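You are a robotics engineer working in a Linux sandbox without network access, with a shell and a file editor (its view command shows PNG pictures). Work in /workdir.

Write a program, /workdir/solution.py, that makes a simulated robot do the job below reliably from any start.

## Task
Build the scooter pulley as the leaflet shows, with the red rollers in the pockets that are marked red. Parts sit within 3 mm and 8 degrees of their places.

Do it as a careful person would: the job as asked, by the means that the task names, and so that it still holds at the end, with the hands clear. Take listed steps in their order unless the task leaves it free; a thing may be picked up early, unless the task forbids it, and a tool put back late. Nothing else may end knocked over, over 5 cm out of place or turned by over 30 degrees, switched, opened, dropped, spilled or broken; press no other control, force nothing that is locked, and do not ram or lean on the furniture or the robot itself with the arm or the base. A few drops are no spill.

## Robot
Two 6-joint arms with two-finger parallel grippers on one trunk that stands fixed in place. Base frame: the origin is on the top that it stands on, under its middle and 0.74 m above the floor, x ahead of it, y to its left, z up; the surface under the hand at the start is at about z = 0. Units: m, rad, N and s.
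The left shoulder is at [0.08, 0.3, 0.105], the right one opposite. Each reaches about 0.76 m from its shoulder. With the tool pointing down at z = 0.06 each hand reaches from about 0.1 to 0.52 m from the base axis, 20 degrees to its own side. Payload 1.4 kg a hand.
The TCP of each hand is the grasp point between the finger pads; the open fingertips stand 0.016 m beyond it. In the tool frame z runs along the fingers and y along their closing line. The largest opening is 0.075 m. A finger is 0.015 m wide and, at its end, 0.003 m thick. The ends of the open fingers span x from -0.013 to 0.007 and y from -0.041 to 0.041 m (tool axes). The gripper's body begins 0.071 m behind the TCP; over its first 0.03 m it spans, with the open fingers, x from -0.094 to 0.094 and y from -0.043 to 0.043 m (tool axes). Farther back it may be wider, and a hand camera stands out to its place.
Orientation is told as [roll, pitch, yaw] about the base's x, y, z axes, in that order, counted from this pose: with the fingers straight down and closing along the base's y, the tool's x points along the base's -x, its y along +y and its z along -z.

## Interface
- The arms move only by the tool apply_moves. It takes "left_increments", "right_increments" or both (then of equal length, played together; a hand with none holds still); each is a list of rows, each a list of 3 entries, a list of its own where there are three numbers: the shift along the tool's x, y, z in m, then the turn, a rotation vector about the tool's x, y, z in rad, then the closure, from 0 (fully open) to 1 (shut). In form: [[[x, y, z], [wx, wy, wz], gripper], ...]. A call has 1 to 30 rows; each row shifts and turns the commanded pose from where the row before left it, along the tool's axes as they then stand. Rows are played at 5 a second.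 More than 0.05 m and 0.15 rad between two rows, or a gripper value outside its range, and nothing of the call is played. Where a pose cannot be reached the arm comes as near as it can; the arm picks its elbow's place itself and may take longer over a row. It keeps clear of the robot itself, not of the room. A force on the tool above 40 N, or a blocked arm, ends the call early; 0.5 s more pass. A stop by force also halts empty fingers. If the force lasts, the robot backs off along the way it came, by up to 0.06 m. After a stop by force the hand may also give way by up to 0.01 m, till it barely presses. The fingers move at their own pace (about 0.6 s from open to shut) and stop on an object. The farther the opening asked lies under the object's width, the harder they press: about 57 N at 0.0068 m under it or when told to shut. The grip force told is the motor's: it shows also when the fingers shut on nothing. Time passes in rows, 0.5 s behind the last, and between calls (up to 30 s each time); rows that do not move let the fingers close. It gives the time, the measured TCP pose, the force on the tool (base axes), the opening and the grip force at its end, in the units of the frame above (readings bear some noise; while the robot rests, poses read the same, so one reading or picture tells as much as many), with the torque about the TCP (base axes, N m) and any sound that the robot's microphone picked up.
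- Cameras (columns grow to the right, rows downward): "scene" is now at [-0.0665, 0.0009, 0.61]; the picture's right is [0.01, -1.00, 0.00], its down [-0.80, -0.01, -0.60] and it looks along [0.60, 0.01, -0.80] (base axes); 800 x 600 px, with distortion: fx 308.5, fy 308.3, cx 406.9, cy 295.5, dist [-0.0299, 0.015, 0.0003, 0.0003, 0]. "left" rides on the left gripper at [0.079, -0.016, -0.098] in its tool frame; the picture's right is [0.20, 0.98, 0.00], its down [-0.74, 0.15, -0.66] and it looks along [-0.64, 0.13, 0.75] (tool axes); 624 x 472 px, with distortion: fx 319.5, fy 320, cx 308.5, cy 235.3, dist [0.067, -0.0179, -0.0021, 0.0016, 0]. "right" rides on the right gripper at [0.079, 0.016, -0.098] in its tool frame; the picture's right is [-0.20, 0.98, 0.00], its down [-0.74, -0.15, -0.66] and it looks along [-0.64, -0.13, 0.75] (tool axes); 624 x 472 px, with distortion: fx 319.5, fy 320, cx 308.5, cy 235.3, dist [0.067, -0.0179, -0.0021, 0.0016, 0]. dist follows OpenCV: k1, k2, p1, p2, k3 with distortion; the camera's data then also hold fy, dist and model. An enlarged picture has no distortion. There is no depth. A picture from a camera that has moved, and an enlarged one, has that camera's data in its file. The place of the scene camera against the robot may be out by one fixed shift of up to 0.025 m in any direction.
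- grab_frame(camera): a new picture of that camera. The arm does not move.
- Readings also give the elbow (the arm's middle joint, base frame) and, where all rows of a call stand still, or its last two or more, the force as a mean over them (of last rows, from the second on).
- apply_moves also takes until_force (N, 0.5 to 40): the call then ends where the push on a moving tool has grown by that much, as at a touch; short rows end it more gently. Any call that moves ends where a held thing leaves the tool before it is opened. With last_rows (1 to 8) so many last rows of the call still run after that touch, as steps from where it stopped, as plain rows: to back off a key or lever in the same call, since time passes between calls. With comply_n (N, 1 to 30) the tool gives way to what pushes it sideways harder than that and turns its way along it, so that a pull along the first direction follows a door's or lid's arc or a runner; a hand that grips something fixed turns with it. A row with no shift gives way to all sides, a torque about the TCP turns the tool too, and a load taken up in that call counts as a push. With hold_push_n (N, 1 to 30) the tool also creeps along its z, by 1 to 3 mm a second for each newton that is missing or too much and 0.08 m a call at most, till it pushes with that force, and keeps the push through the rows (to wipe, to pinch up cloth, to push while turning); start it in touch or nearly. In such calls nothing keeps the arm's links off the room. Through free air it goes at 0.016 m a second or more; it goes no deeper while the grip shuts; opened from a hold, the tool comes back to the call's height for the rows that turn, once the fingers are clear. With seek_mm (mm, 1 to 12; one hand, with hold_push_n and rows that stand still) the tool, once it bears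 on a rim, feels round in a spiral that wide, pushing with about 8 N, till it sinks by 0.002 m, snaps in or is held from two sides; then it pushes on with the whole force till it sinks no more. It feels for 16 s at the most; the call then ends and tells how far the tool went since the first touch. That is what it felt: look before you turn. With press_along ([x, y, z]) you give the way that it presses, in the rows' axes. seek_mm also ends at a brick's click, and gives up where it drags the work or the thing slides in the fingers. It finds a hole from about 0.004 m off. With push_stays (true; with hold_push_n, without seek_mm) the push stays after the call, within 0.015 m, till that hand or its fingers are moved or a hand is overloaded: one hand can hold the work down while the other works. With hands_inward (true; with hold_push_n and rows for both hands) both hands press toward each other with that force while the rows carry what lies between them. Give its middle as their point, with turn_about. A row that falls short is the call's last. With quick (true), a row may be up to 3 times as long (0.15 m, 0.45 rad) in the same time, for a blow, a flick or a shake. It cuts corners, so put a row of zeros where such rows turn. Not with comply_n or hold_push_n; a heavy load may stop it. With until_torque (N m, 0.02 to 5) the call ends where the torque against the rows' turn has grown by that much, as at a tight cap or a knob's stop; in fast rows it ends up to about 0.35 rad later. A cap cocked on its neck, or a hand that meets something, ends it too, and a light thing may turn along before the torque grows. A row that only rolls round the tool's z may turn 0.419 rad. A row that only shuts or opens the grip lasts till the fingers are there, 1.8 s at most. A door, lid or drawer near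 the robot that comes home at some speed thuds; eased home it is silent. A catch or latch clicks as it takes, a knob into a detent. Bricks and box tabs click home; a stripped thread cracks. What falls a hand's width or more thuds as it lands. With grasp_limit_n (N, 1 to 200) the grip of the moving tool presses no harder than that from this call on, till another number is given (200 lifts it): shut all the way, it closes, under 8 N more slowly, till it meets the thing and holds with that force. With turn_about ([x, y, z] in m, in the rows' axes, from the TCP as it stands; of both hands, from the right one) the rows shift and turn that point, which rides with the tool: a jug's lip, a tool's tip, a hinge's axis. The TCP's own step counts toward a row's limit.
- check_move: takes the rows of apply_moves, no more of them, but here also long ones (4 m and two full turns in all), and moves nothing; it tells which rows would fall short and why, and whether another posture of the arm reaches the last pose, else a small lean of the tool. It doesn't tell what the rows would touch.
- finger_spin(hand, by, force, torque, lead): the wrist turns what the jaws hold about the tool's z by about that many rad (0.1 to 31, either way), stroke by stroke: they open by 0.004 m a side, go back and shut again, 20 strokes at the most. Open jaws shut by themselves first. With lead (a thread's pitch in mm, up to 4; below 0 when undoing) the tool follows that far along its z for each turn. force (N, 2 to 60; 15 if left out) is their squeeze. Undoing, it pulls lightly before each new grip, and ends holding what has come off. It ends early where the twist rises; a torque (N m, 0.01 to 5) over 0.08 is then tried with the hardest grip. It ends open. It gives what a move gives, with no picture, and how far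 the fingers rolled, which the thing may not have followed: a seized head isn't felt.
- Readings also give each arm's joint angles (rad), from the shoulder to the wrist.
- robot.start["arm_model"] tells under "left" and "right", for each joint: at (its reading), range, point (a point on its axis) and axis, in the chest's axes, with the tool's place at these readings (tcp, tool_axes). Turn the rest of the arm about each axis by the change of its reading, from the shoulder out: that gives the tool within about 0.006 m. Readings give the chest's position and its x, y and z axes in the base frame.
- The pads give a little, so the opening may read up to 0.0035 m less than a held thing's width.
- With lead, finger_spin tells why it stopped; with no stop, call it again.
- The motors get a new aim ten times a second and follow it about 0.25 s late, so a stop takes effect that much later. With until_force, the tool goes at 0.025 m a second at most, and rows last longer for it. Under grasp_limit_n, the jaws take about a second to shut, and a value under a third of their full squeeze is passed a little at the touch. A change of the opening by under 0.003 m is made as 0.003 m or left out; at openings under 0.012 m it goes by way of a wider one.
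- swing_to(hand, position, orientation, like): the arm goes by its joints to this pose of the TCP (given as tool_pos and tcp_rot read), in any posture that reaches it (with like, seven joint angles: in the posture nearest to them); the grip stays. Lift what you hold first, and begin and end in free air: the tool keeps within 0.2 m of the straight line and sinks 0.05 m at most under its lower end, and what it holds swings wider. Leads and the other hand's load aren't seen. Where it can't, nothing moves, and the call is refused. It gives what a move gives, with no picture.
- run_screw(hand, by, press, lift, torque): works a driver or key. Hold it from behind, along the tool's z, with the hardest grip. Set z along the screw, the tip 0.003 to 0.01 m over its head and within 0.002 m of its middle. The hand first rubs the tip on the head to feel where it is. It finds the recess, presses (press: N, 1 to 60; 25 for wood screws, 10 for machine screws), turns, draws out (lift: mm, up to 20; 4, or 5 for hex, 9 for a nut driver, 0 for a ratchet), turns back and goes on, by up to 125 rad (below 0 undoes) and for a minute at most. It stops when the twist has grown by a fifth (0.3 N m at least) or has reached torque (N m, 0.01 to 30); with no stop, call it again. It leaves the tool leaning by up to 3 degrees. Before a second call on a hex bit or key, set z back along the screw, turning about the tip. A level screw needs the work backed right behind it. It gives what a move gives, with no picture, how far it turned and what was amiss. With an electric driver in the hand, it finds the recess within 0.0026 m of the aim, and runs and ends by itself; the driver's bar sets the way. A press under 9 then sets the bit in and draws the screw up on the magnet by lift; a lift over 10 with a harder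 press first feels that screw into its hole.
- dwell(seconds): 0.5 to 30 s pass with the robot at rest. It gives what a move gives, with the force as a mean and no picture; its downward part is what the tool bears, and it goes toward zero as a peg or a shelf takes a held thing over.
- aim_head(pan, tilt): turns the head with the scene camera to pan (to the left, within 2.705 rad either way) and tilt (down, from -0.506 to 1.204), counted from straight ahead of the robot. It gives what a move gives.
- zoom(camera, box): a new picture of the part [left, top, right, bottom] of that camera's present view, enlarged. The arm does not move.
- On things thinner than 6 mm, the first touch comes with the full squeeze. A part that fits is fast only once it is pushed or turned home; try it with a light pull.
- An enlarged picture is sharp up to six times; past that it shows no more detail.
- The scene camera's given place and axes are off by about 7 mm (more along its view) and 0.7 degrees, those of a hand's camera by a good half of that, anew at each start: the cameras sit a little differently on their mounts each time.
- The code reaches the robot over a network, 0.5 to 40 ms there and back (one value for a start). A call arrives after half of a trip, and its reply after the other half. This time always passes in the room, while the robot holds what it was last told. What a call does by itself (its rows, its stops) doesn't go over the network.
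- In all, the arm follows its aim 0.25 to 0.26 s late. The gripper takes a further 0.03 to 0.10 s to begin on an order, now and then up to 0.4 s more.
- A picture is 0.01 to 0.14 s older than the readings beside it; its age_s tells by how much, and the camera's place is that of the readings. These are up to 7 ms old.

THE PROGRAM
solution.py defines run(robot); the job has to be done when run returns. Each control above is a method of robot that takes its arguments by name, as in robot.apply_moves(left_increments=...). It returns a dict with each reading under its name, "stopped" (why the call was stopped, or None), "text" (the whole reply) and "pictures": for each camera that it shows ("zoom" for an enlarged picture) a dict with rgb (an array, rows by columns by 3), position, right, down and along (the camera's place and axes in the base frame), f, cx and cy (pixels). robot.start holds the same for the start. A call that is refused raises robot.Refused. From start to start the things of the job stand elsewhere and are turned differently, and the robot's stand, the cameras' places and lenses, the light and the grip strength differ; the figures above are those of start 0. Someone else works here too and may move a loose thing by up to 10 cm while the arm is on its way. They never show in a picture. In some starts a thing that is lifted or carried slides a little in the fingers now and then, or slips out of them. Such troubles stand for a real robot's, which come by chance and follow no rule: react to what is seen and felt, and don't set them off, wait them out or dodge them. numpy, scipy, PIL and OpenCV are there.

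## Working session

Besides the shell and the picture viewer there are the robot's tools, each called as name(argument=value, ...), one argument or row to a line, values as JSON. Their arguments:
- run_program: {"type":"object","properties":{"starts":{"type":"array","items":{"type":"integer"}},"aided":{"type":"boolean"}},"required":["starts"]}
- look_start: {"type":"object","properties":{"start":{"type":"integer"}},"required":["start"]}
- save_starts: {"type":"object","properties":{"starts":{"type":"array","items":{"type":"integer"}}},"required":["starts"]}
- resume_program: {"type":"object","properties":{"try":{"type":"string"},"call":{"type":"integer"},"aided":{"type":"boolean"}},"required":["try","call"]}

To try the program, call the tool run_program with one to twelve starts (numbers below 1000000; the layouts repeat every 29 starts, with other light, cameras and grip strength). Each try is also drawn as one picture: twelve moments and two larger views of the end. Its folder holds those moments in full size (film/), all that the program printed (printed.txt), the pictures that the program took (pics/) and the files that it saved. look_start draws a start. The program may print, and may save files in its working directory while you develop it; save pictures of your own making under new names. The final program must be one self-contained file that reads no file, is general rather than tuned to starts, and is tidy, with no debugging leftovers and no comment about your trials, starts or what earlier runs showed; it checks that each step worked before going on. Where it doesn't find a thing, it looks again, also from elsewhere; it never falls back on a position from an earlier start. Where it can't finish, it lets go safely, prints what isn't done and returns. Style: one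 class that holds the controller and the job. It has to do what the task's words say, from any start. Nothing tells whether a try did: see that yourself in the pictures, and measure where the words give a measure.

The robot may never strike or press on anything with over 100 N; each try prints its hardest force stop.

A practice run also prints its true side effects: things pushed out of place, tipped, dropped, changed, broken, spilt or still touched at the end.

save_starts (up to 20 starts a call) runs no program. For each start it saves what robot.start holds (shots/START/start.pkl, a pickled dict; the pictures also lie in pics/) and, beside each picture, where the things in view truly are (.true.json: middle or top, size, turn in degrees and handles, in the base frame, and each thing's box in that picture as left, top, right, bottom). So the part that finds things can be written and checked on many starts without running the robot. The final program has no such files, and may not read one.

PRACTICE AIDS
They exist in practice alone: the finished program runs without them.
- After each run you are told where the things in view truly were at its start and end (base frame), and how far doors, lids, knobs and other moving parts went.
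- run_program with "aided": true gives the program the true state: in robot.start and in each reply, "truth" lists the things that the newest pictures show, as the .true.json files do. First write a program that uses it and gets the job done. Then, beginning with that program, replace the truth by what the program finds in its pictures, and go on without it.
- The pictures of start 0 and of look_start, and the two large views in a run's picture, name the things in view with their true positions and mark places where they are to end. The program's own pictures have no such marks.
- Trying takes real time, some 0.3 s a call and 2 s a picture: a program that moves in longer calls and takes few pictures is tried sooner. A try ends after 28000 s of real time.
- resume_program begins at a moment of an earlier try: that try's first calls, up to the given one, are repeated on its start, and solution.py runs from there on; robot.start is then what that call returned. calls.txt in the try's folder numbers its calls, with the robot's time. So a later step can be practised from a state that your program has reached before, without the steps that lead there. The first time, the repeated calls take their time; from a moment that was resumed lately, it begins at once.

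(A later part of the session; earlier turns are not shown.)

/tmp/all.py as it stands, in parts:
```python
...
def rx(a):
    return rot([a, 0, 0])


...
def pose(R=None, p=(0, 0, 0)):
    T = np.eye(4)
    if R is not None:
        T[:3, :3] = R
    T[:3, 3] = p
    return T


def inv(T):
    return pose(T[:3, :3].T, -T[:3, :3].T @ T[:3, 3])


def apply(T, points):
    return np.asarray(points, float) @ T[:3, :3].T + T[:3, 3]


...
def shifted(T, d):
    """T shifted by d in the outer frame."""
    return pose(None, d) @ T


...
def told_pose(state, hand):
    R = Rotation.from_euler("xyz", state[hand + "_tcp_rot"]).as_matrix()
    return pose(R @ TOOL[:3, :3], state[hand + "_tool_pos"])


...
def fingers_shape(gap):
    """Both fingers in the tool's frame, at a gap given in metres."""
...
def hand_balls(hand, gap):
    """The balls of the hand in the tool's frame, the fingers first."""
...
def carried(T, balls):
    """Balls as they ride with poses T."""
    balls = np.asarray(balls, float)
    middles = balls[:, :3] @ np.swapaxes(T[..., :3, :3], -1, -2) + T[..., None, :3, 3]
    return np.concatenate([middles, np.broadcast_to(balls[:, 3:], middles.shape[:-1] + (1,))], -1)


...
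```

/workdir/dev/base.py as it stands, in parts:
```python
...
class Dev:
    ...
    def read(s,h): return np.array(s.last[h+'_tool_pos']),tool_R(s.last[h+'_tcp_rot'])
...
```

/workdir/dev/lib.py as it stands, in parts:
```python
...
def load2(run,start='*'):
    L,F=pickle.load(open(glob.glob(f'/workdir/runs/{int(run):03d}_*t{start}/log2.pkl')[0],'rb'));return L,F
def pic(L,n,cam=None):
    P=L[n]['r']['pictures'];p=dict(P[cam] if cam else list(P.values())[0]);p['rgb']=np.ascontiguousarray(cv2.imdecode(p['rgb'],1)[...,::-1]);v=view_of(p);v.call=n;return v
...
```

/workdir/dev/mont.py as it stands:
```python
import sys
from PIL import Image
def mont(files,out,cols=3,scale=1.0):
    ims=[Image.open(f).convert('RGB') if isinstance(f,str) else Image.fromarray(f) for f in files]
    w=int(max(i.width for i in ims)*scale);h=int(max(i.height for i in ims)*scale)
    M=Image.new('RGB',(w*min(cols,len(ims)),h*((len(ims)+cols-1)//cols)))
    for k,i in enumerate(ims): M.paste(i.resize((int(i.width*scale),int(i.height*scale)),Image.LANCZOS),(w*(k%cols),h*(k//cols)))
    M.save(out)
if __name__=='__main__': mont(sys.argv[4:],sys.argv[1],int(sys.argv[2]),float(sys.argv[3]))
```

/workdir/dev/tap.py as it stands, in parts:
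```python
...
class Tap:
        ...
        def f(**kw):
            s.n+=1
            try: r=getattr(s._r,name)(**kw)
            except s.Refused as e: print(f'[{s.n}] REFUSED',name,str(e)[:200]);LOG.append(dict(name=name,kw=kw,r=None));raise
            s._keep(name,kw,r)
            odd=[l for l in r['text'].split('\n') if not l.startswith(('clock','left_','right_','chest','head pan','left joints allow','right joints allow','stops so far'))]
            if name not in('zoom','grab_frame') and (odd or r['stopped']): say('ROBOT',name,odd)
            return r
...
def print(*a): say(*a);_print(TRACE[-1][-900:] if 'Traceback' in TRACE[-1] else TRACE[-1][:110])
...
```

```bash
cd /workdir; ls runs | tail -30; cat dev/tr.sh; cat dev/lib.py | head -80; cat dev/stat.py; cat dev/verdict.py
```

```text
034_start61
034_start62
034_start70
034_start72
034_start75
034_start88
035_start63
035_start64
035_start65
035_start66
035_start67
035_start68
035_start69
035_start71
035_start73
035_start74
035_start76
035_start84
036_start112
036_start77
036_start78
036_start79
036_start80
036_start81
036_start82
036_start85
036_start86
036_start87
036_start89
036_start90
#!/bin/sh
# tr.sh run start from to
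awk -v a=$3 -v b=$4 '{n=substr($1,2)+0} n>=a&&n<=b' /workdir/runs/0$1_start$2/trace.txt | sed 's/ held.*plate/ plate/' | cut -c1-170
import numpy as np, cv2, pickle, json, sys, glob, os
from types import SimpleNamespace as Record
from scipy.spatial.transform import Rotation
from PIL import Image
np.set_printoptions(precision=4,suppress=True,linewidth=200)
PIXEL_MIDDLE=0.5; EDGE_NOISE=2.0
open('/tmp/all.py','w').write(''.join(open(_f).read() for _f in sorted(glob.glob('/workdir/src/*.py'))));exec(compile(open('/tmp/all.py').read(),'/tmp/all.py','exec'))
exec(open('/workdir/dev/mont.py').read().split("if __name__")[0])
def draw(view,s,T,img=None,col=(0,255,0),screens=None,step=0.0004,up=1):
    img=cv2.resize(view.rgb,None,fx=up,fy=up,interpolation=cv2.INTER_CUBIC) if img is None else img
    p,a=seen_outline(view,s,T,screens,step)
    for u,v in (project(view,apply(T,p))+.5)*up-.5: img[int(round(v)),int(round(u))]=col
    return img
def shape_fit(build,par,free,views,poses,spreads=(0.0015,0.001,0.0006,0.0004,0.00025,0.00018),screens=None,prior=None,sd=1.0,step=0.0006,group=None,extra=None):
    """joint fit of shape parameters (mm) and poses"""
    par=dict(par);poses=list(poses);n=len(free);p0=dict(par);T0=list(poses)
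    group=group or list(range(len(views)));extra=extra or [{}]*len(views)
    prior=loose(0.02,0.2) if prior is None else prior
    for spread in spreads:
      for rep in range(2):
        data=[]
        for i,v in enumerate(views):
            T=poses[group[i]]
            if i==0 or extra[i]!=extra[i-1]: s=build(**par,**extra[i]); ds=[build(**{**par,k:par[k]+1e-3},**extra[i]) for k in free]
            sigma=max(spread*v.f[0]/T[2,3],0.7);blur=1.0 if sigma<2.2 else 1.6 if sigma<5 else 3.0
            eye=inv(T)[:3,3]
            def alll(s):
                return np.concatenate([s.lines] + [line for profile in s.barrels for line in silhouette(profile, eye)])
            L=alll(s);ln=np.linalg.norm(L[:,1]-L[:,0],axis=1);ends=np.cumsum(ln);at=np.arange(step/2,ends[-1],step);j=np.searchsorted(ends,at);t=((ends[j]-at)/ln[j])[:,None]
            P=lambda L:L[j,1]*(1-t)+L[j,0]*t
            pts=P(L);al=unit(L[j,1]-L[j,0]);there=apply(T,pts)
            k=inside(v,project(v,there),4)&(np.linalg.norm(np.cross(unit(there),al@T[:3,:3].T),axis=1)>0.25)
            k[k]=~hidden(there[k],apply(T,s.faces))
            if screens is not None and screens[i] is not None: k[k]=~hidden(there[k],screens[i])
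            px,nm=pixels_and_normals(v,T,pts[k],al[k]);a,w=edge_peaks(v,blur,px,nm,3.5*sigma)
            J=np.zeros((k.sum(),n+6*len(poses)))
            for m,d in enumerate(ds): J[:,m]=((project(v,apply(T,P(alll(d))[k]))-px)*nm).sum(1)/1e-3
            for m,d in enumerate(1e-5*np.eye(6)): J[:,n+6*group[i]+m]=((project(v,apply(nudge(T,d),pts[k]))-px)*nm).sum(1)/1e-5
            data.append((J,a,w,np.full(len(J),sigma)))
        J,a,w0,sg=[np.concatenate(x) for x in zip(*data)]
        import scipy.linalg as sl
        PR=sl.block_diag(np.eye(n)/sd**2,*[prior]*len(poses));off=np.concatenate([[par[k]-p0[k] for k in free]]+[between(A,B) for A,B in zip(T0,poses)])
        d=np.zeros(J.shape[1])
        for _ in range(8):
            gap=a-(J@d)[:,None];w=w0*np.exp(-.5*(gap/sg[:,None])**2);tot=w.sum(1);tr=tot/(tot+.25);pull=(w*gap).sum(1)/(tot+1e-9)
            H=(J.T*(tr/sg**2/4))@J+PR;d+=np.linalg.solve(H,J.T@(tr*pull/sg**2/4)-PR@(off+d))
        for m,k in enumerate(free): par[k]+=d[m]
        poses=[nudge(T,d[n+6*i:n+6*i+6]) for i,T in enumerate(poses)]
    sdv=np.sqrt(np.diag(np.linalg.inv(H)))[:n]
    print(', '.join(f'{k}={par[k]:.2f}({e:.2f})' for k,e in zip(free,sdv)),'share',tr.mean().round(3),'rms px',np.sqrt((tr*pull**2).sum()/tr.sum()).round(2))
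    return par,poses
def blobs_red(view):
    x=view.rgb.astype(float);m=((x[...,0]>1.9*x[...,1])&(x[...,0]>1.9*x[...,2])&(x[...,0]>80)).astype(np.uint8)
    n,l,st,c=cv2.connectedComponentsWithStats(m);return [c[i] for i in range(1,n) if st[i,4]>30]
def load(run):
    L=pickle.load(open(glob.glob(f'/workdir/runs/{run}*/log.pkl')[0],'rb'))
    for e in L:
        for k,p in e['r']['pictures'].items():
            if p['rgb'].ndim<3: p['rgb']=cv2.imdecode(p['rgb'],1)
            e['view']=view_of(p)
    return L

import inspect
def defaults(f): return {k:float(v.default) for k,v in inspect.signature(f).parameters.items() if k!='gap'}

def shot(s):
    st=pickle.load(open(f'/workdir/shots/{s}/start.pkl','rb'));return st,json.load(open(f'/workdir/shots/{s}/pics/000_scene.true.json'))['things']
def load2(run,start='*'):
    L,F=pickle.load(open(glob.glob(f'/workdir/runs/{int(run):03d}_*t{start}/log2.pkl')[0],'rb'));return L,F
def pic(L,n,cam=None):
    P=L[n]['r']['pictures'];p=dict(P[cam] if cam else list(P.values())[0]);p['rgb']=np.ascontiguousarray(cv2.imdecode(p['rgb'],1)[...,::-1]);v=view_of(p);v.call=n;return v
SHAPES={k.name:k.shape for k in KINDS};SHAPES['sheave']=sheave_shape((0,2,4));KIND={k.name:k for k in KINDS}
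def fview(L,f):
    v=pic(L,f['call']);v.camera=f['camera'];v.screens=f['screens'].astype(float);return v
def crop(L,f,size=240,pad=1.5,lines=True):
    v=fview(L,f);s=SHAPES[f['name']];px=project(v,apply(f['seen'],s.faces.reshape(-1,3)));c=(px.min(0)+px.max(0))/2;h=np.ptp(px,axis=0).max()/2*pad;k=size/2/h
    im=cv2.warpAffine(v.rgb,np.array([[k,0,size/2-k*c[0]],[0,k,size/2-k*c[1]]]),(size,size),flags=cv2.INTER_CUBIC)
    p,a=seen_outline(v,s,f['seen'],v.screens,f['seen'][2,3]/v.f[0]/k*3)
    for u,w in np.round((project(v,apply(f['seen'],p))-c)*k+size/2).astype(int):
        if lines and 0<=u<size and 0<=w<size: im[w,u]=(0,255,0)
import sys,glob,re
for f in sorted(glob.glob(f'/workdir/runs/{int(sys.argv[1]):03d}_*/trace.txt')):
    out=[]
    for l in open(f):
        if '== picked' in l:
            w=l.split();out.append(' '+w[3][:2]+('R' if 'right' in w else '')+('*' if 'RELAY' in l else '')+(l.split('cost ')[1][:3] if w[3]=='guide' else '')+':')
        elif ' miss ' in l:
            z=float(l.split('[')[2].split(',')[2]);out.append('v' if 'gu' in [o for o in out if ':' in o][-1] and z<49.5 else '.')
        elif 'lower False' in l: out.append('F')
        elif 'seat False' in l: out.append('!')
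        elif 'Setback' in l: out.append('S')
        elif 'noskim' in l: out.append('x')
        if 'SLID' in l and 's' not in out[-3:]: out.append('s')
    print(f.split('/')[-2],''.join(out)[:330])
# verdict.py run : from the truth in an aided log: last seen state of each pocket, and of boss, plate and shoes; sounds
exec(open('/workdir/dev/lib.py').read())
for f in sorted(glob.glob(f'/workdir/runs/{int(sys.argv[1]):03d}_*/log2.pkl')):
    L,F=pickle.load(open(f,'rb'));sh=None;last={};sounds=[];force=0;first=None
    for n,e in enumerate(L):
        r=e['r'] or {}
        sounds+=[(n,l) for l in r.get('text','').split('\n') if 'sound' in l or 'heard' in l or 'thud' in l]
        force=max([force]+[np.linalg.norm(r[k]) for k in r if k.endswith('contact_force')])
        t=r.get('truth') or []
        sh=next((x for x in t if 'sheave' in x['name']),sh);first=first or sh
        for x in t:
            if not sh: continue
            p=rz(-np.radians(sh['yaw']))@(np.array(x['centre'])-sh['centre'])*1e3;p[2]=x['centre'][2]*1e3;a=np.degrees(np.arctan2(p[1],p[0]));y=x['yaw']-sh['yaw']
            if np.hypot(*p[:2])>52: continue
            w=lambda v,m:abs((v+m/2)%m-m/2)
            if 'roller' in x['name']: k=round(a/60)%6;key='RY'[k%2]+str(k);home=rz(k*np.pi/3)@[25.2,0,34];turn=max(w(y-60*k,180),abs(x['tilt']-90))+99*(x['name'][0]!='ry'[k%2])
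            elif 'shoe' in x['name']: k=round((a-30)/120)%3;key='S'+str(k);home=rz(np.radians(30+120*k))@[40.5,0,49];turn=max(w(y-30-120*k,360),x['tilt'])
            elif 'plate' in x['name']: key='P';home=[0,0,50.5];turn=max(w(y,120),x['tilt'])
            elif 'boss' in x['name']: key='B';home=[0,0,29];turn=w(x['tilt'],180)
            else: continue
            last[key]=(np.linalg.norm(p-home),turn,n)
    bad={k:v for k,v in last.items() if v[0]>2.2 or v[1]>6}
    print(f.split('/')[-2],'OK' if len(last)==11 and not bad else ('CHECK',sorted(last),bad),'worst %.1f mm %.0f deg'%(max([v[0] for v in last.values()]+[0]),max([v[1] for v in last.values()]+[0])),'sheave turned',sh['yaw']-first['yaw'],'force %.0f'%force,sounds[:3])
```

```bash
cd /workdir; sh dev/tr.sh 36 85 150 235 | cut -c1-200; python dev/lint.py -v; df -h . | tail -1
```

```text
[150] == picked red roller left  cost 0.67 gap 13.2 at [-3.8,-0.0,14.7] t 246.9
[150]   noskim
[153]   miss [-1.5,-3.6,47.2,-0.0,0.7,0.1] q 0.7 0.82 held [-2.7,-0.1,-0.5,-0.2,-0.0,-0.0]  
[156]   miss [-2.5,3.2,34.1,0.0,-0.2,-0.1] q 0.69 0.71 held [-2.0,-0.2,-1.2,-0.1,0.0,0.0]  
[158]   miss [0.0,-0.5,34.0,-0.1,-0.1,-0.1] q 0.69 0.7 held [-2.0,-0.0,-1.3,-0.1,-0.0,-0.0]  
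[160]   miss [1.9,1.1,30.6,0.4,-0.4,0.0] q 0.72 0.83 held [-1.9,-0.1,-1.4,-0.0,0.0,-0.0]  
[162]   miss [3.1,1.4,30.7,0.5,-0.9,-0.0] q 0.72 0.82 held [-1.8,-0.0,-1.5,-0.0,0.0,0.0]  
[164]   miss [5.8,1.7,30.7,0.7,-1.8,-0.2] q 0.76 0.87 held [-1.9,-0.1,-1.4,0.0,0.0,-0.1]  
[164]   lower False [5.8,1.7,30.7,0.7,-1.8,-0.2] [-0.9, 0.9, 1.3]
[166]   miss [1.0,0.8,34.0,0.2,-0.2,0.1] q 0.7 0.69 held [-2.1,-0.2,-1.1,-0.1,-0.0,-0.0]  
[168]   miss [0.8,0.7,30.6,0.1,-0.2,-0.2] q 0.73 0.82 held [-1.7,0.0,-1.6,0.0,-0.0,0.0]  
[170]   miss [2.5,1.4,30.6,0.2,-0.7,-0.1] q 0.72 0.82 held [-1.7,0.0,-1.6,0.0,-0.0,-0.0]  
[172]   miss [4.9,1.4,30.7,0.5,-1.6,-0.5] q 0.75 0.87 held [-1.8,-0.0,-1.5,0.0,-0.0,-0.0]  
[172]   lower False [4.9,1.4,30.7,0.5,-1.6,-0.5] [0.0, -0.3, 3.2]
[174]   miss [0.4,0.6,33.3,-0.3,0.0,0.2] q 0.7 0.73 held [-1.9,-0.1,-1.4,-0.0,0.0,-0.0]  
[176]   miss [1.3,0.9,30.8,0.3,-0.2,-0.1] q 0.73 0.78 held [-2.1,-0.2,-1.1,-0.1,-0.0,-0.0]  
[178]   miss [3.3,1.4,30.6,0.4,-1.0,-0.3] q 0.74 0.85 held [-1.8,-0.0,-1.5,0.0,0.0,-0.0]  
[180]   miss [6.4,1.9,30.5,0.7,-2.1,-0.9] q 0.75 0.89 held [-1.8,-0.0,-1.5,-0.0,-0.0,0.0]  
[180]   lower False [6.4,1.9,30.5,0.7,-2.1,-0.9] [-0.7, 0.3, 3.1]
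[183]   miss [0.6,0.5,32.2,0.0,0.1,0.3] q 0.7 0.78 held [-2.0,-0.1,-1.3,-0.1,-0.0,-0.0]  
[185]   miss [1.7,1.2,30.6,0.4,-0.3,0.2] q 0.73 0.79 held [-1.9,-0.1,-1.4,-0.0,0.0,-0.0]  
[187]   miss [4.9,0.9,30.7,0.6,-1.6,-0.3] q 0.76 0.86 held [-1.8,0.0,-1.5,-0.0,0.0,-0.0]  
[189]   miss [5.0,0.9,30.7,0.6,-1.6,-0.3] q 0.75 0.87 held [-1.8,-0.0,-1.5,0.0,-0.0,0.0]  
[189]   lower False [5.0,0.9,30.7,0.6,-1.6,-0.3] [1.1, -1.2, 1.8]
[193]   miss [-0.3,0.3,33.4,0.2,-0.1,0.3] q 0.69 0.75 held [-2.0,-0.2,-1.3,-0.1,0.0,0.1]  
[195]   miss [0.4,0.3,30.6,0.1,-0.1,0.1] q 0.72 0.82 held [-1.8,-0.0,-1.5,-0.0,0.0,-0.0]  
[197]   miss [2.7,1.0,30.6,0.5,-0.7,-0.1] q 0.73 0.84 held [-1.9,-0.1,-1.4,-0.0,0.0,-0.0]  
[199]   miss [4.4,1.8,30.7,0.8,-1.4,-0.3] q 0.76 0.86 held [-1.6,0.1,-1.6,0.0,-0.0,0.1]  
[199]   lower False [4.4,1.8,30.7,0.8,-1.4,-0.3] [1.2, -0.5, 2.2]
[199]   noskim
[207] Setback: the red roller does not go into its seat
[211] sight red0.92[-43.2,133.5,8.5]/90
[213] == picked red roller left  cost 0.06 gap 12.9 at [-4.0,-0.0,14.2] t 336.4
[213]   noskim
[213]   noskim
[218]   miss [0.1,1.8,42.1,0.0,0.4,0.3] q 0.69 0.71 held [1.7,0.2,0.3,0.0,-0.0,0.1]  
[223]   miss [-4.6,2.5,33.7,0.0,-0.0,1.0] q 0.69 0.71 held [1.4,0.3,0.7,-0.2,0.0,-0.1]  
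[228]   miss [1.6,-0.7,30.1,-0.1,0.2,0.5] q 0.69 0.72 held [1.4,0.3,0.7,-0.2,0.0,-0.1]  
[230]   miss [-0.6,0.1,27.4,-0.1,-0.2,-0.3] q 0.69 0.78 held [1.9,0.2,0.2,0.1,0.0,0.0]  
[230]   lower True [-0.6,0.1,27.4,-0.1,-0.2,-0.3] [-1.3, 0.0, -0.8]
[235]   seat True [-2.4,0.2,19.5,-0.2,-0.0,0.4] 0.7 [0.62 0.64 0.28 0.26] 
unused local s around
unused local count turned
unused local start sheave_shape
unused local end sheave_shape
unused local count spins
unused local eye outline
unused local xx edge_maps
unused local xy edge_maps
unused local yy edge_maps
unused local level best_fit
unused local s best_slide
unused local seen best_slide
unused local middle spot
unused local pixel tumbled
unused local r marked_pockets
unused local g marked_pockets
unused local sheave find_board
unused local board find_leaflet
unused local angles raised
unused local height raised
unused local frames arm_balls
unused local count resampled
unused local run resampled
unused local ground scooping_grasps
unused local corners standing
unused local kind righting_costs
unused local back righting_costs
unused local marked seats_of
unused local without pillars
unused local climb at_cruise
unused local x survey
unused local arms search
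unused local told find_fingers
unused local angles pose_costs
unused local height place_poses
unused local parts plans
unused local lies release_pose
unused local kind seats_for
unused local kind at_hand
unused local fit_from see_plate
unused: ['wrap']
long: [355, 1151, 1172, 1343, 1646, 1814, 1873, 1899, 2127]
/dev/vda        252G   11G   71G  14% /
```

```bash
cd /workdir; cat dev/zooms.py; python dev/zooms.py 036 85 153 158 160 164 228 230; cat > /tmp/a.py <<'E'
exec(open('/workdir/dev/lib.py').read())
L,F=load2('036','85')
for c in (160,164,230):
    s=[f for f in F if f['tag']=='see' and f['call']==c][0]; l=[f for f in F if f['tag']=='load' and f['call']==c][0]
    eye=inv(pose(rx(np.pi/2)))@l['camera']
    tool=inv(s['seen'])@inv(eye)
    print(c,'tool in sheave\n',tool)
    g=L[c]['r']['left_finger_gap']
    fs=apply(tool,fingers_shape(g).lines.reshape(-1,3));fs=np.unique(fs.round(4),axis=0);print((fs[np.argsort(fs[:,2])][:10]*1e3))
    b=carried(tool,hand_balls('left',g));print((b[np.argsort(b[:,2]-b[:,3])]*1e3)[:40:2].round(1))
    print('roller',(inv(s['seen'])@l['seen'])[:3,3]*1e3)
E
python /tmp/a.py
```

```text
# zooms.py run start n n n ... : montage of pictures with the best rated fit drawn
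exec(open('/workdir/dev/lib.py').read())
L,F=load2(*sys.argv[1:3]);ims=[]
ns=list(map(int,sys.argv[3:]))
if not ns: print([(n,e['kw']['camera'][0]) for n,e in enumerate(L) if e['name']=='zoom'].__repr__().replace(' ','').replace("'",''));sys.exit()
for n in ns:
    v=pic(L,n);im=v.rgb.copy();fs=[f for f in F if f['call']==n and f['tag']=='rate']
    if fs:
        f=max(fs,key=lambda f:f['q']);p,a=seen_outline(v,SHAPES[f['name']],f['seen'],None,.001)
        for u,w in np.round(project(v,apply(f['seen'],p))).astype(int): cv2.circle(im,(u,w),1,(0,255,0),-1)
    im=cv2.resize(im,(468,354),interpolation=cv2.INTER_AREA);cv2.putText(im,f"{n} {f['q']:.2f}" if fs else str(n),(4,16),0,.55,(255,255,255),2);ims.append(im)
mont(ims,'/tmp/m.png',3)
160 tool in sheave
 [[ 0.4984  0.0003 -0.8669 -0.2192]
 [-0.8669 -0.0045 -0.4984  0.495 ]
 [-0.0041  1.     -0.002  -0.0125]
 [ 0.      0.      0.      1.    ]]Traceback (most recent call last):
  File "/tmp/a.py", line 8, in <module>
    g=L[c]['r']['left_finger_gap']
      ~~~~~~~~~^^^^^^^^^^^^^^^^^^^
KeyError: 'left_finger_gap'
```

View /tmp/m.png

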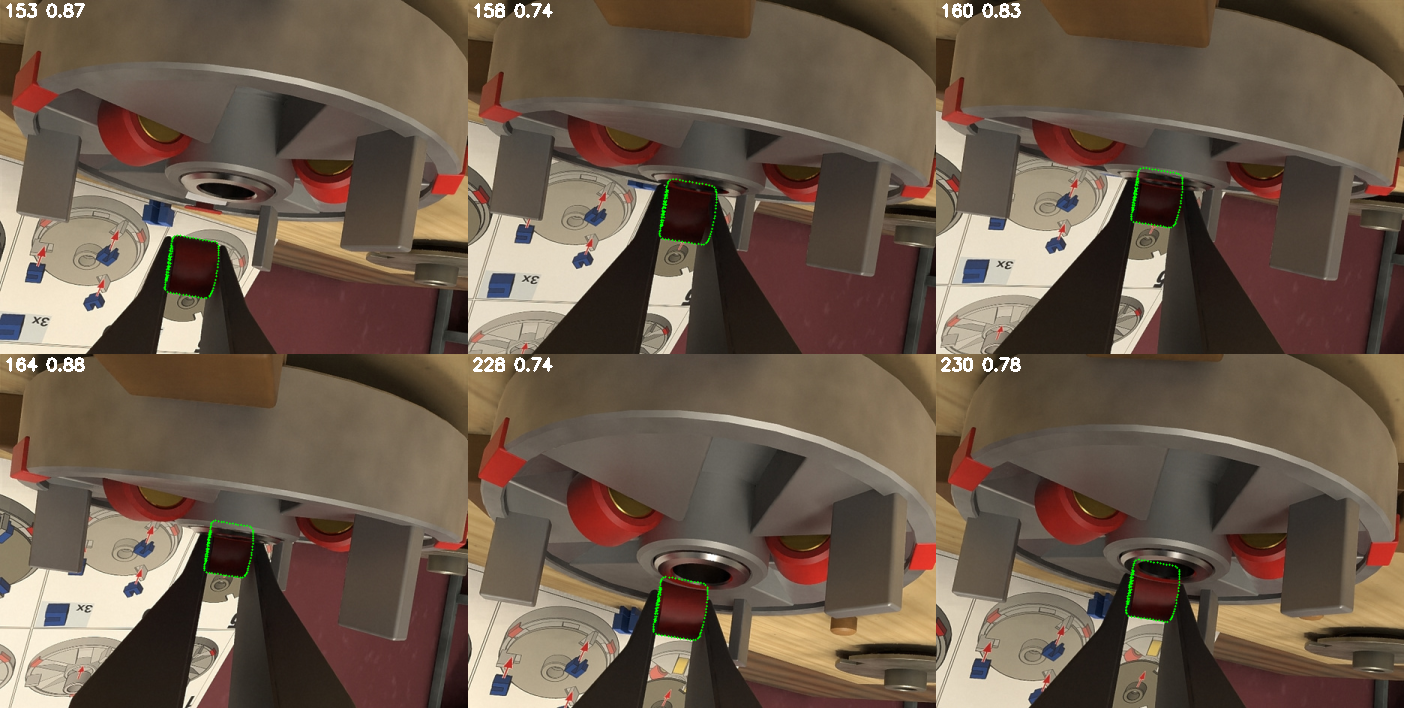

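```bash
cd /workdir; cat dev/replay.py; cat > /tmp/a.py <<'E'
exec(open('/workdir/dev/lib.py').read())
L,F=load2('036','85')
v=pic(L,0,'left');eye0=inv(told_pose(L[0]['r'],'left'))@v.told
for c,held in ((160,[-5.7,0,13.3]),(164,[-5.7,0,13.3]),(230,[-2.1,0,14.4])):
    s=[f for f in F if f['tag']=='see' and f['call']==c][0]; l=[f for f in F if f['tag']=='load' and f['call']==c][0]
    eye=shifted(eye0,np.array(held)/1e3-(eye0@l['seen'])[:3,3])
    tool=inv(s['seen'])@inv(eye)
    print(c,'tool in sheave\n',tool,'pitch',np.degrees(np.arccos(-tool[2,2])))
    g=L[c-1]['r']['left_finger_gap']
    fs=apply(tool,fingers_shape(g).lines.reshape(-1,3));fs=np.unique(fs.round(4),axis=0);print((fs[np.argsort(fs[:,2])][:6]*1e3))
    b=carried(tool,hand_balls('left',g));print((b[np.argsort(b[:,2]-b[:,3])]*1e3)[:8].round(1))
    print('roller',(inv(s['seen'])@l['seen'])[:3,3]*1e3, 'cam',inv(s['seen'])[:3,3]*1e3)
E
python /tmp/a.py
```

```text
exec(open('/workdir/dev/lib.py').read())
class Replay:
    class Refused(Exception): pass
    def __init__(s,L): s.L=L;s.n=0;s.start=s.at(0)
    def at(s,n):
        r=dict(s.L[n]['r']);r['pictures']={k:{**p,'rgb':np.ascontiguousarray(cv2.imdecode(p['rgb'],1)[...,::-1])} for k,p in r['pictures'].items()};return r
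    def __getattr__(s,name):
        def f(**kw):
            s.n+=1;assert s.L[s.n]['name']==name,(s.n,name,s.L[s.n]['name'])
            if s.L[s.n]['r'] is None: raise s.Refused()
            return s.at(s.n)
        return f
160 tool in sheave
 [[ 0.3271  0.8632 -0.3846 -0.0068]
 [ 0.5498 -0.5048 -0.6655 -0.014 ]
 [-0.7686  0.0062 -0.6397  0.0347]
 [ 0.      0.      0.      1.    ]] pitch 50.227758483141706
[[-20.3 -18.9  22.9]
 [-17.7 -20.4  22.9]
 [ -6.9 -26.8  23. ]
 [ -4.3 -28.3  23. ]
 [-22.  -27.2  33.4]
 [-10.8 -33.8  33.5]]
[[ 47.8 115.1  41.1  20. ]
 [-19.1 -19.4  25.    1.5]
 [ -5.3 -27.4  25.1   1.5]
 [-20.7 -22.1  29.1   1.5]
 [ -6.9 -30.1  29.2   1.5]
 [-16.4 -13.2  31.9   2.5]
 [ -1.3 -22.1  32.    2.5]
 [-22.2 -24.7  33.2   1.5]]
roller [-13.7642 -26.0343  30.6   ] cam [43.2125 99.8604 37.3017]
164 tool in sheave
 [[ 0.3239  0.8616 -0.3908 -0.0081]
 [ 0.5299 -0.5074 -0.6795 -0.0176]
 [-0.7838  0.013  -0.6209  0.0345]
 [ 0.      0.      0.      1.    ]] pitch 51.61556828503771
[[-21.7 -22.7  22.8]
 [-19.1 -24.2  22.9]
 [ -8.3 -30.6  23. ]
 [ -5.7 -32.1  23.1]
 [-23.4 -30.8  33.5]
 [-12.2 -37.4  33.7]]
[[ 47.  111.5  37.3  20. ]
 [-20.5 -23.1  25.    1.5]
 [ -6.8 -31.2  25.2   1.5]
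 [-22.  -25.7  29.1   1.5]
 [ -8.3 -33.8  29.3   1.5]
 [-17.8 -16.8  31.6   2.5]
 [ -2.7 -25.7  31.9   2.5]
 [-23.6 -28.2  33.3   1.5]]
roller [-15.1467 -29.6522  30.6676] cam [42.2521 96.1465 33.9578]
230 tool in sheave
 [[ 0.3884  0.8612 -0.328  -0.0078]
 [ 0.6595 -0.5083 -0.5538 -0.014 ]
 [-0.6436 -0.0012 -0.7653  0.0371]
 [ 0.      0.      0.      1.    ]] pitch 40.06303794480612
[[-17.7 -18.4  23.5]
 [-20.3 -16.9  23.5]
 [ -4.3 -26.3  23.5]
 [ -6.9 -24.8  23.5]
 [-22.9 -26.7  32.4]
 [-11.7 -33.3  32.4]]
[[ -5.5 -25.8  25.6   1.5]
 [-19.2 -17.7  25.7   1.5]
 [ -7.5 -29.   29.1   1.5]
 [-21.2 -20.9  29.1   1.5]
 [ -2.1 -21.6  33.5   2.5]
 [-17.2 -12.7  33.6   2.5]
 [ -9.3 -32.2  32.6   1.5]
 [-23.  -24.1  32.6   1.5]]
roller [-13.3688 -23.3926  27.393 ] cam [41.2138 97.7429 61.4244]
```

```bash
cd /workdir; cat src/*.py > /tmp/all.py; awk 'length>120{print FILENAME": "FNR": "length}' src/*.py | wc -l; awk 'length>120{print substr(FILENAME,5,2)":"FNR":"$0}' src/*.py; grep -n "wrap(" dev/*.py | head -5; cat dev/ed.py
```

```text
37
25:8:    sector = joined(path(wedge), strip(wedge, wedge * [1, 1, 0.2]), fan(np.r_[wedge[1:2], arc(47.63, top, 0.16, 0.887, 4)]),
25:46:    return in_metres(joined(around(third, 3), turned(hub, 16), circles(hub[0], hub[2], hub[3]), shape(barrels=[hub[:2]])))
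25:69:        pieces += [path([root, tip, heel, back]), path([tip, outer_tip, knee, outer_root]), fan([root, tip, heel, back]),
25:91:    (np.eye(3), 7.5), (ry(np.pi / 2), 6.5), (ry(-np.pi / 2), 6.5), (rx(np.pi / 2), 8), (rx(-np.pi / 2), 8), (rx(np.pi), 7.5))]
25:94:# enough: the quality at which a fit is believed; spans: the lines along which fingers can hold it, with its width there.
25:98:RED = Record(name="red roller", count=3, shape=roller_shape(2.1), colour="red", alike=spins(36, 2), size=0.011, enough=0.3,
40:105:        slides += [slide_search(view, s, pose(seen[:3, :3], seen[:3, 3] * (1 + more * reach)), reach, None, 0.004, 0.0012)
40:194:    middle = cv2.filter2D(wood, -1, (lambda disc: disc / disc.sum())(cv2.circle(np.zeros((21, 21)), (10, 10), 10, 1, -1)))
40:254:    guesses = [board @ pose(rz(yaw), [x, 0.26, -BOARD_TOP]) for x in np.arange(-0.2, 0.21, 0.04) for yaw in (-0.04, 0, 0.04)]
55:38:        return np.array([grasp(yaw, pitch, 0.001 + 0.0045 * abs(pitch)) for yaw in (0, np.pi) for pitch in PITCHES]), 0.016
55:47:    """Tool poses (room's axes) that take a part any way it lies, though not fit for its seat: pairs of poses and width."""
55:98:        poses = [ground @ pose(rz(np.radians(sector + turn))) @ pose(ry(-pitch) @ upright(side * np.pi / 2), [-0.04, 0, 0])
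55:107:        poses = [shifted(grasp(yaw, pitch, height), part.T[:3, 3]) for height in (-0.003, 0, 0.003, 0.005) for pitch in PITCHES]
55:128:    return Rotation.from_rotvec(unit(np.cross(up, UP)) * tip[:, None]).as_matrix() @ R, 6 * amiss + 1000 * kind.size * tip ** 2
55:151:    return Record(cost=cost[best] + NEW_ARM_COST * (not arm.calibrated), arm=arm, part=part, grasp=inv(part.T) @ T[best],
60:78:            aims += list(paced(arm.name, aims[-1] if aims else self.aim(arm), goal + arm.bias + arm.lag * heading, stride, via))
60:185:        angles, room = bearing_load(arm, postures, load, np.stack([np.insert(route, 2, height, 1) for height in heights]))
60:211:        rows = np.maximum(np.linalg.norm(np.diff(T[:, :3, 3], axis=0), axis=1) / 0.009, turn_between(T[1:], T[:-1]) / 0.09)
60:339:        return any(np.linalg.norm((self.sheave @ part.T - T)[:3, 3]) < 0.013 for part in self.built if part.kind is kind)
60:381:        """Adds the parts of a kind that pictures show to the map; a boss only if it stands, as any block looks like one that lies."""
60:384:            pixels = [pixel for pixel in candidates(view, kind, self.board, margin) if not self.known(view, kind, pixel)]
60:415:        unseen = np.mean([in_shade(self.scene.camera[:3, 3], cells + shift, arms) for shift in arc(0.05, 0, count=6)], 0)
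60:532:        """How awkward it is to fit a part. A shoe pushes the plate away a little, so the notch farthest out comes first."""
60:546:        """For each part, the least awkward way to take it straight to a seat; what no relay could spare isn't counted."""
60:549:        placing = {one.name: self.place_costs(one, kind, self.seats_for(kind), grasps, width).min((1, 2)) for one in self.arms}
60:608:        spots = spots[(beside_pillars(spots, self.bumps()) > kind.size + 0.02) & on_board(self.board, spots, -kind.size - 0.02)]
60:611:        hands = axis_turns(0, rolls) @ axis_turns(1, pitches / 4) @ taken_at if manner.low else TOOL @ axis_turns(1, pitches)
60:619:        cost = cost[usable] + self.pose_costs(arm, leaving, held.width + manner.parting, ((0.001, 0), (HOVER, 2))).max(0)
60:624:        return min(self.plans(self.arms, parts), key=lambda plan: min(plan.cost, 50) + 0.5 * plan.part.cost).part.release
70:7:        guesses = [pose(rz(yaw) @ part.T[:3, :3], part.T[:3, 3] + rise * UP) for rise in (0, 0.006) for yaw in (0, -0.15, 0.15)]
70:8:        fit = favourite([rate(view, kind, *best_fit(view, kind.shape, [T], 0.014, height=0.003)) for T in guesses], 1.03)
70:180:        """Corrects the poses of the sheave and of the plate on it; the parts built in and the covers hide some of them."""
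70:235:        fit = favourite([rate(view, kind, fit) for fit in fits + best_fit(view, kind.shape, guesses, 0.005, **spreads)], 1.25)
70:332:        Slanting fingers may come to bear on the sheave first, so a part that stops short again and again gets some leeway.
70:341:            self.land(arm, self.over(arm, place, target, entry), 0.0004 + 0.7 * place.slack[1], 0.007 if plate else 0.013)
70:403:        self.see_load(arm, self.hand_look(arm, ball_round(apply(self.tool(arm), held.T[:3, 3]), held.kind.size + 0.015)))
70:443:        """Looks over the rollers or, once the plate is on, the shoes; one that is off its seat is to be fitted again."""
dev/a12.py:13:        f=max(fits,key=lambda f:f.share);out.append((f.T[:3,3]*1e3,v.camera[:3,3]*1e3,np.degrees(wrap(yaw_of(f.T)-yaw_of(home))),f.share))
dev/t1.py:14:    print(s,k,(d[k]*1e3).round(),'shift',(sh*1e3).round(),'board',((b.T[:2,3]-sh-TT['pulley board']['centre'][:2])*1e3).round(),np.degrees(wrap(yaw_of(b.T)-yaw_of(W))).round(1),round(b.share,2),'leaf',((l.T[:2,3]-sh-TT['leaflet']['centre'][:2])*1e3).round(),np.degrees(wrap(yaw_of(l.T)-np.radians(TT['leaflet']['yaw']))).round(1),round(l.share,2),np.round([t1-t0,t2-t1,t3-t2],1))
dev/t_survey.py:13:    print(a,f'{time.time()-t:.0f}s',' '.join(f"{p.kind.name[:3]}{p.quality:.2f}"+(f"/{np.degrees(wrap(np.arctan2(p.T[1,2],p.T[0,2])-yaw_of(b.board),np.pi)):.0f}" if 'roller' in p.kind.name else '') for p in b.lying))
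import glob
def F(n): return glob.glob(f'/workdir/src/{n}_*.py')[0] if isinstance(n,int) else n
def sub(n,a,b):
    f=F(n);s=open(f).read();assert s.count(a)==1,(f,s.count(a),a);open(f,'w').write(s.replace(a,b))
def span(s,name):
    import re
    m=re.search(r'^( *)def '+name+r'\(',s,re.M);ind=len(m.group(1));a=m.start()
    e=re.search(r'\n\n+(?= {0,%d}\S)'%ind,s[a:]);return a,(a+e.start()+1 if e else len(s))
def put(n,name,text):
    """replace function name by text (may hold several functions); empty text deletes"""
    f=F(n);s=open(f).read();a,b=span(s,name)
    open(f,'w').write(s[:a]+text.lstrip('\n')+s[b:] if text else s[:a]+s[b:].lstrip('\n'))
def show(*names):
    s=''.join(open(f).read() for f in sorted(glob.glob('/workdir/src/*.py')))
    for name in names: a,b=span(s,name);print(s[a:b])
if __name__=='__main__':
    import sys;show(*sys.argv[1:])
```

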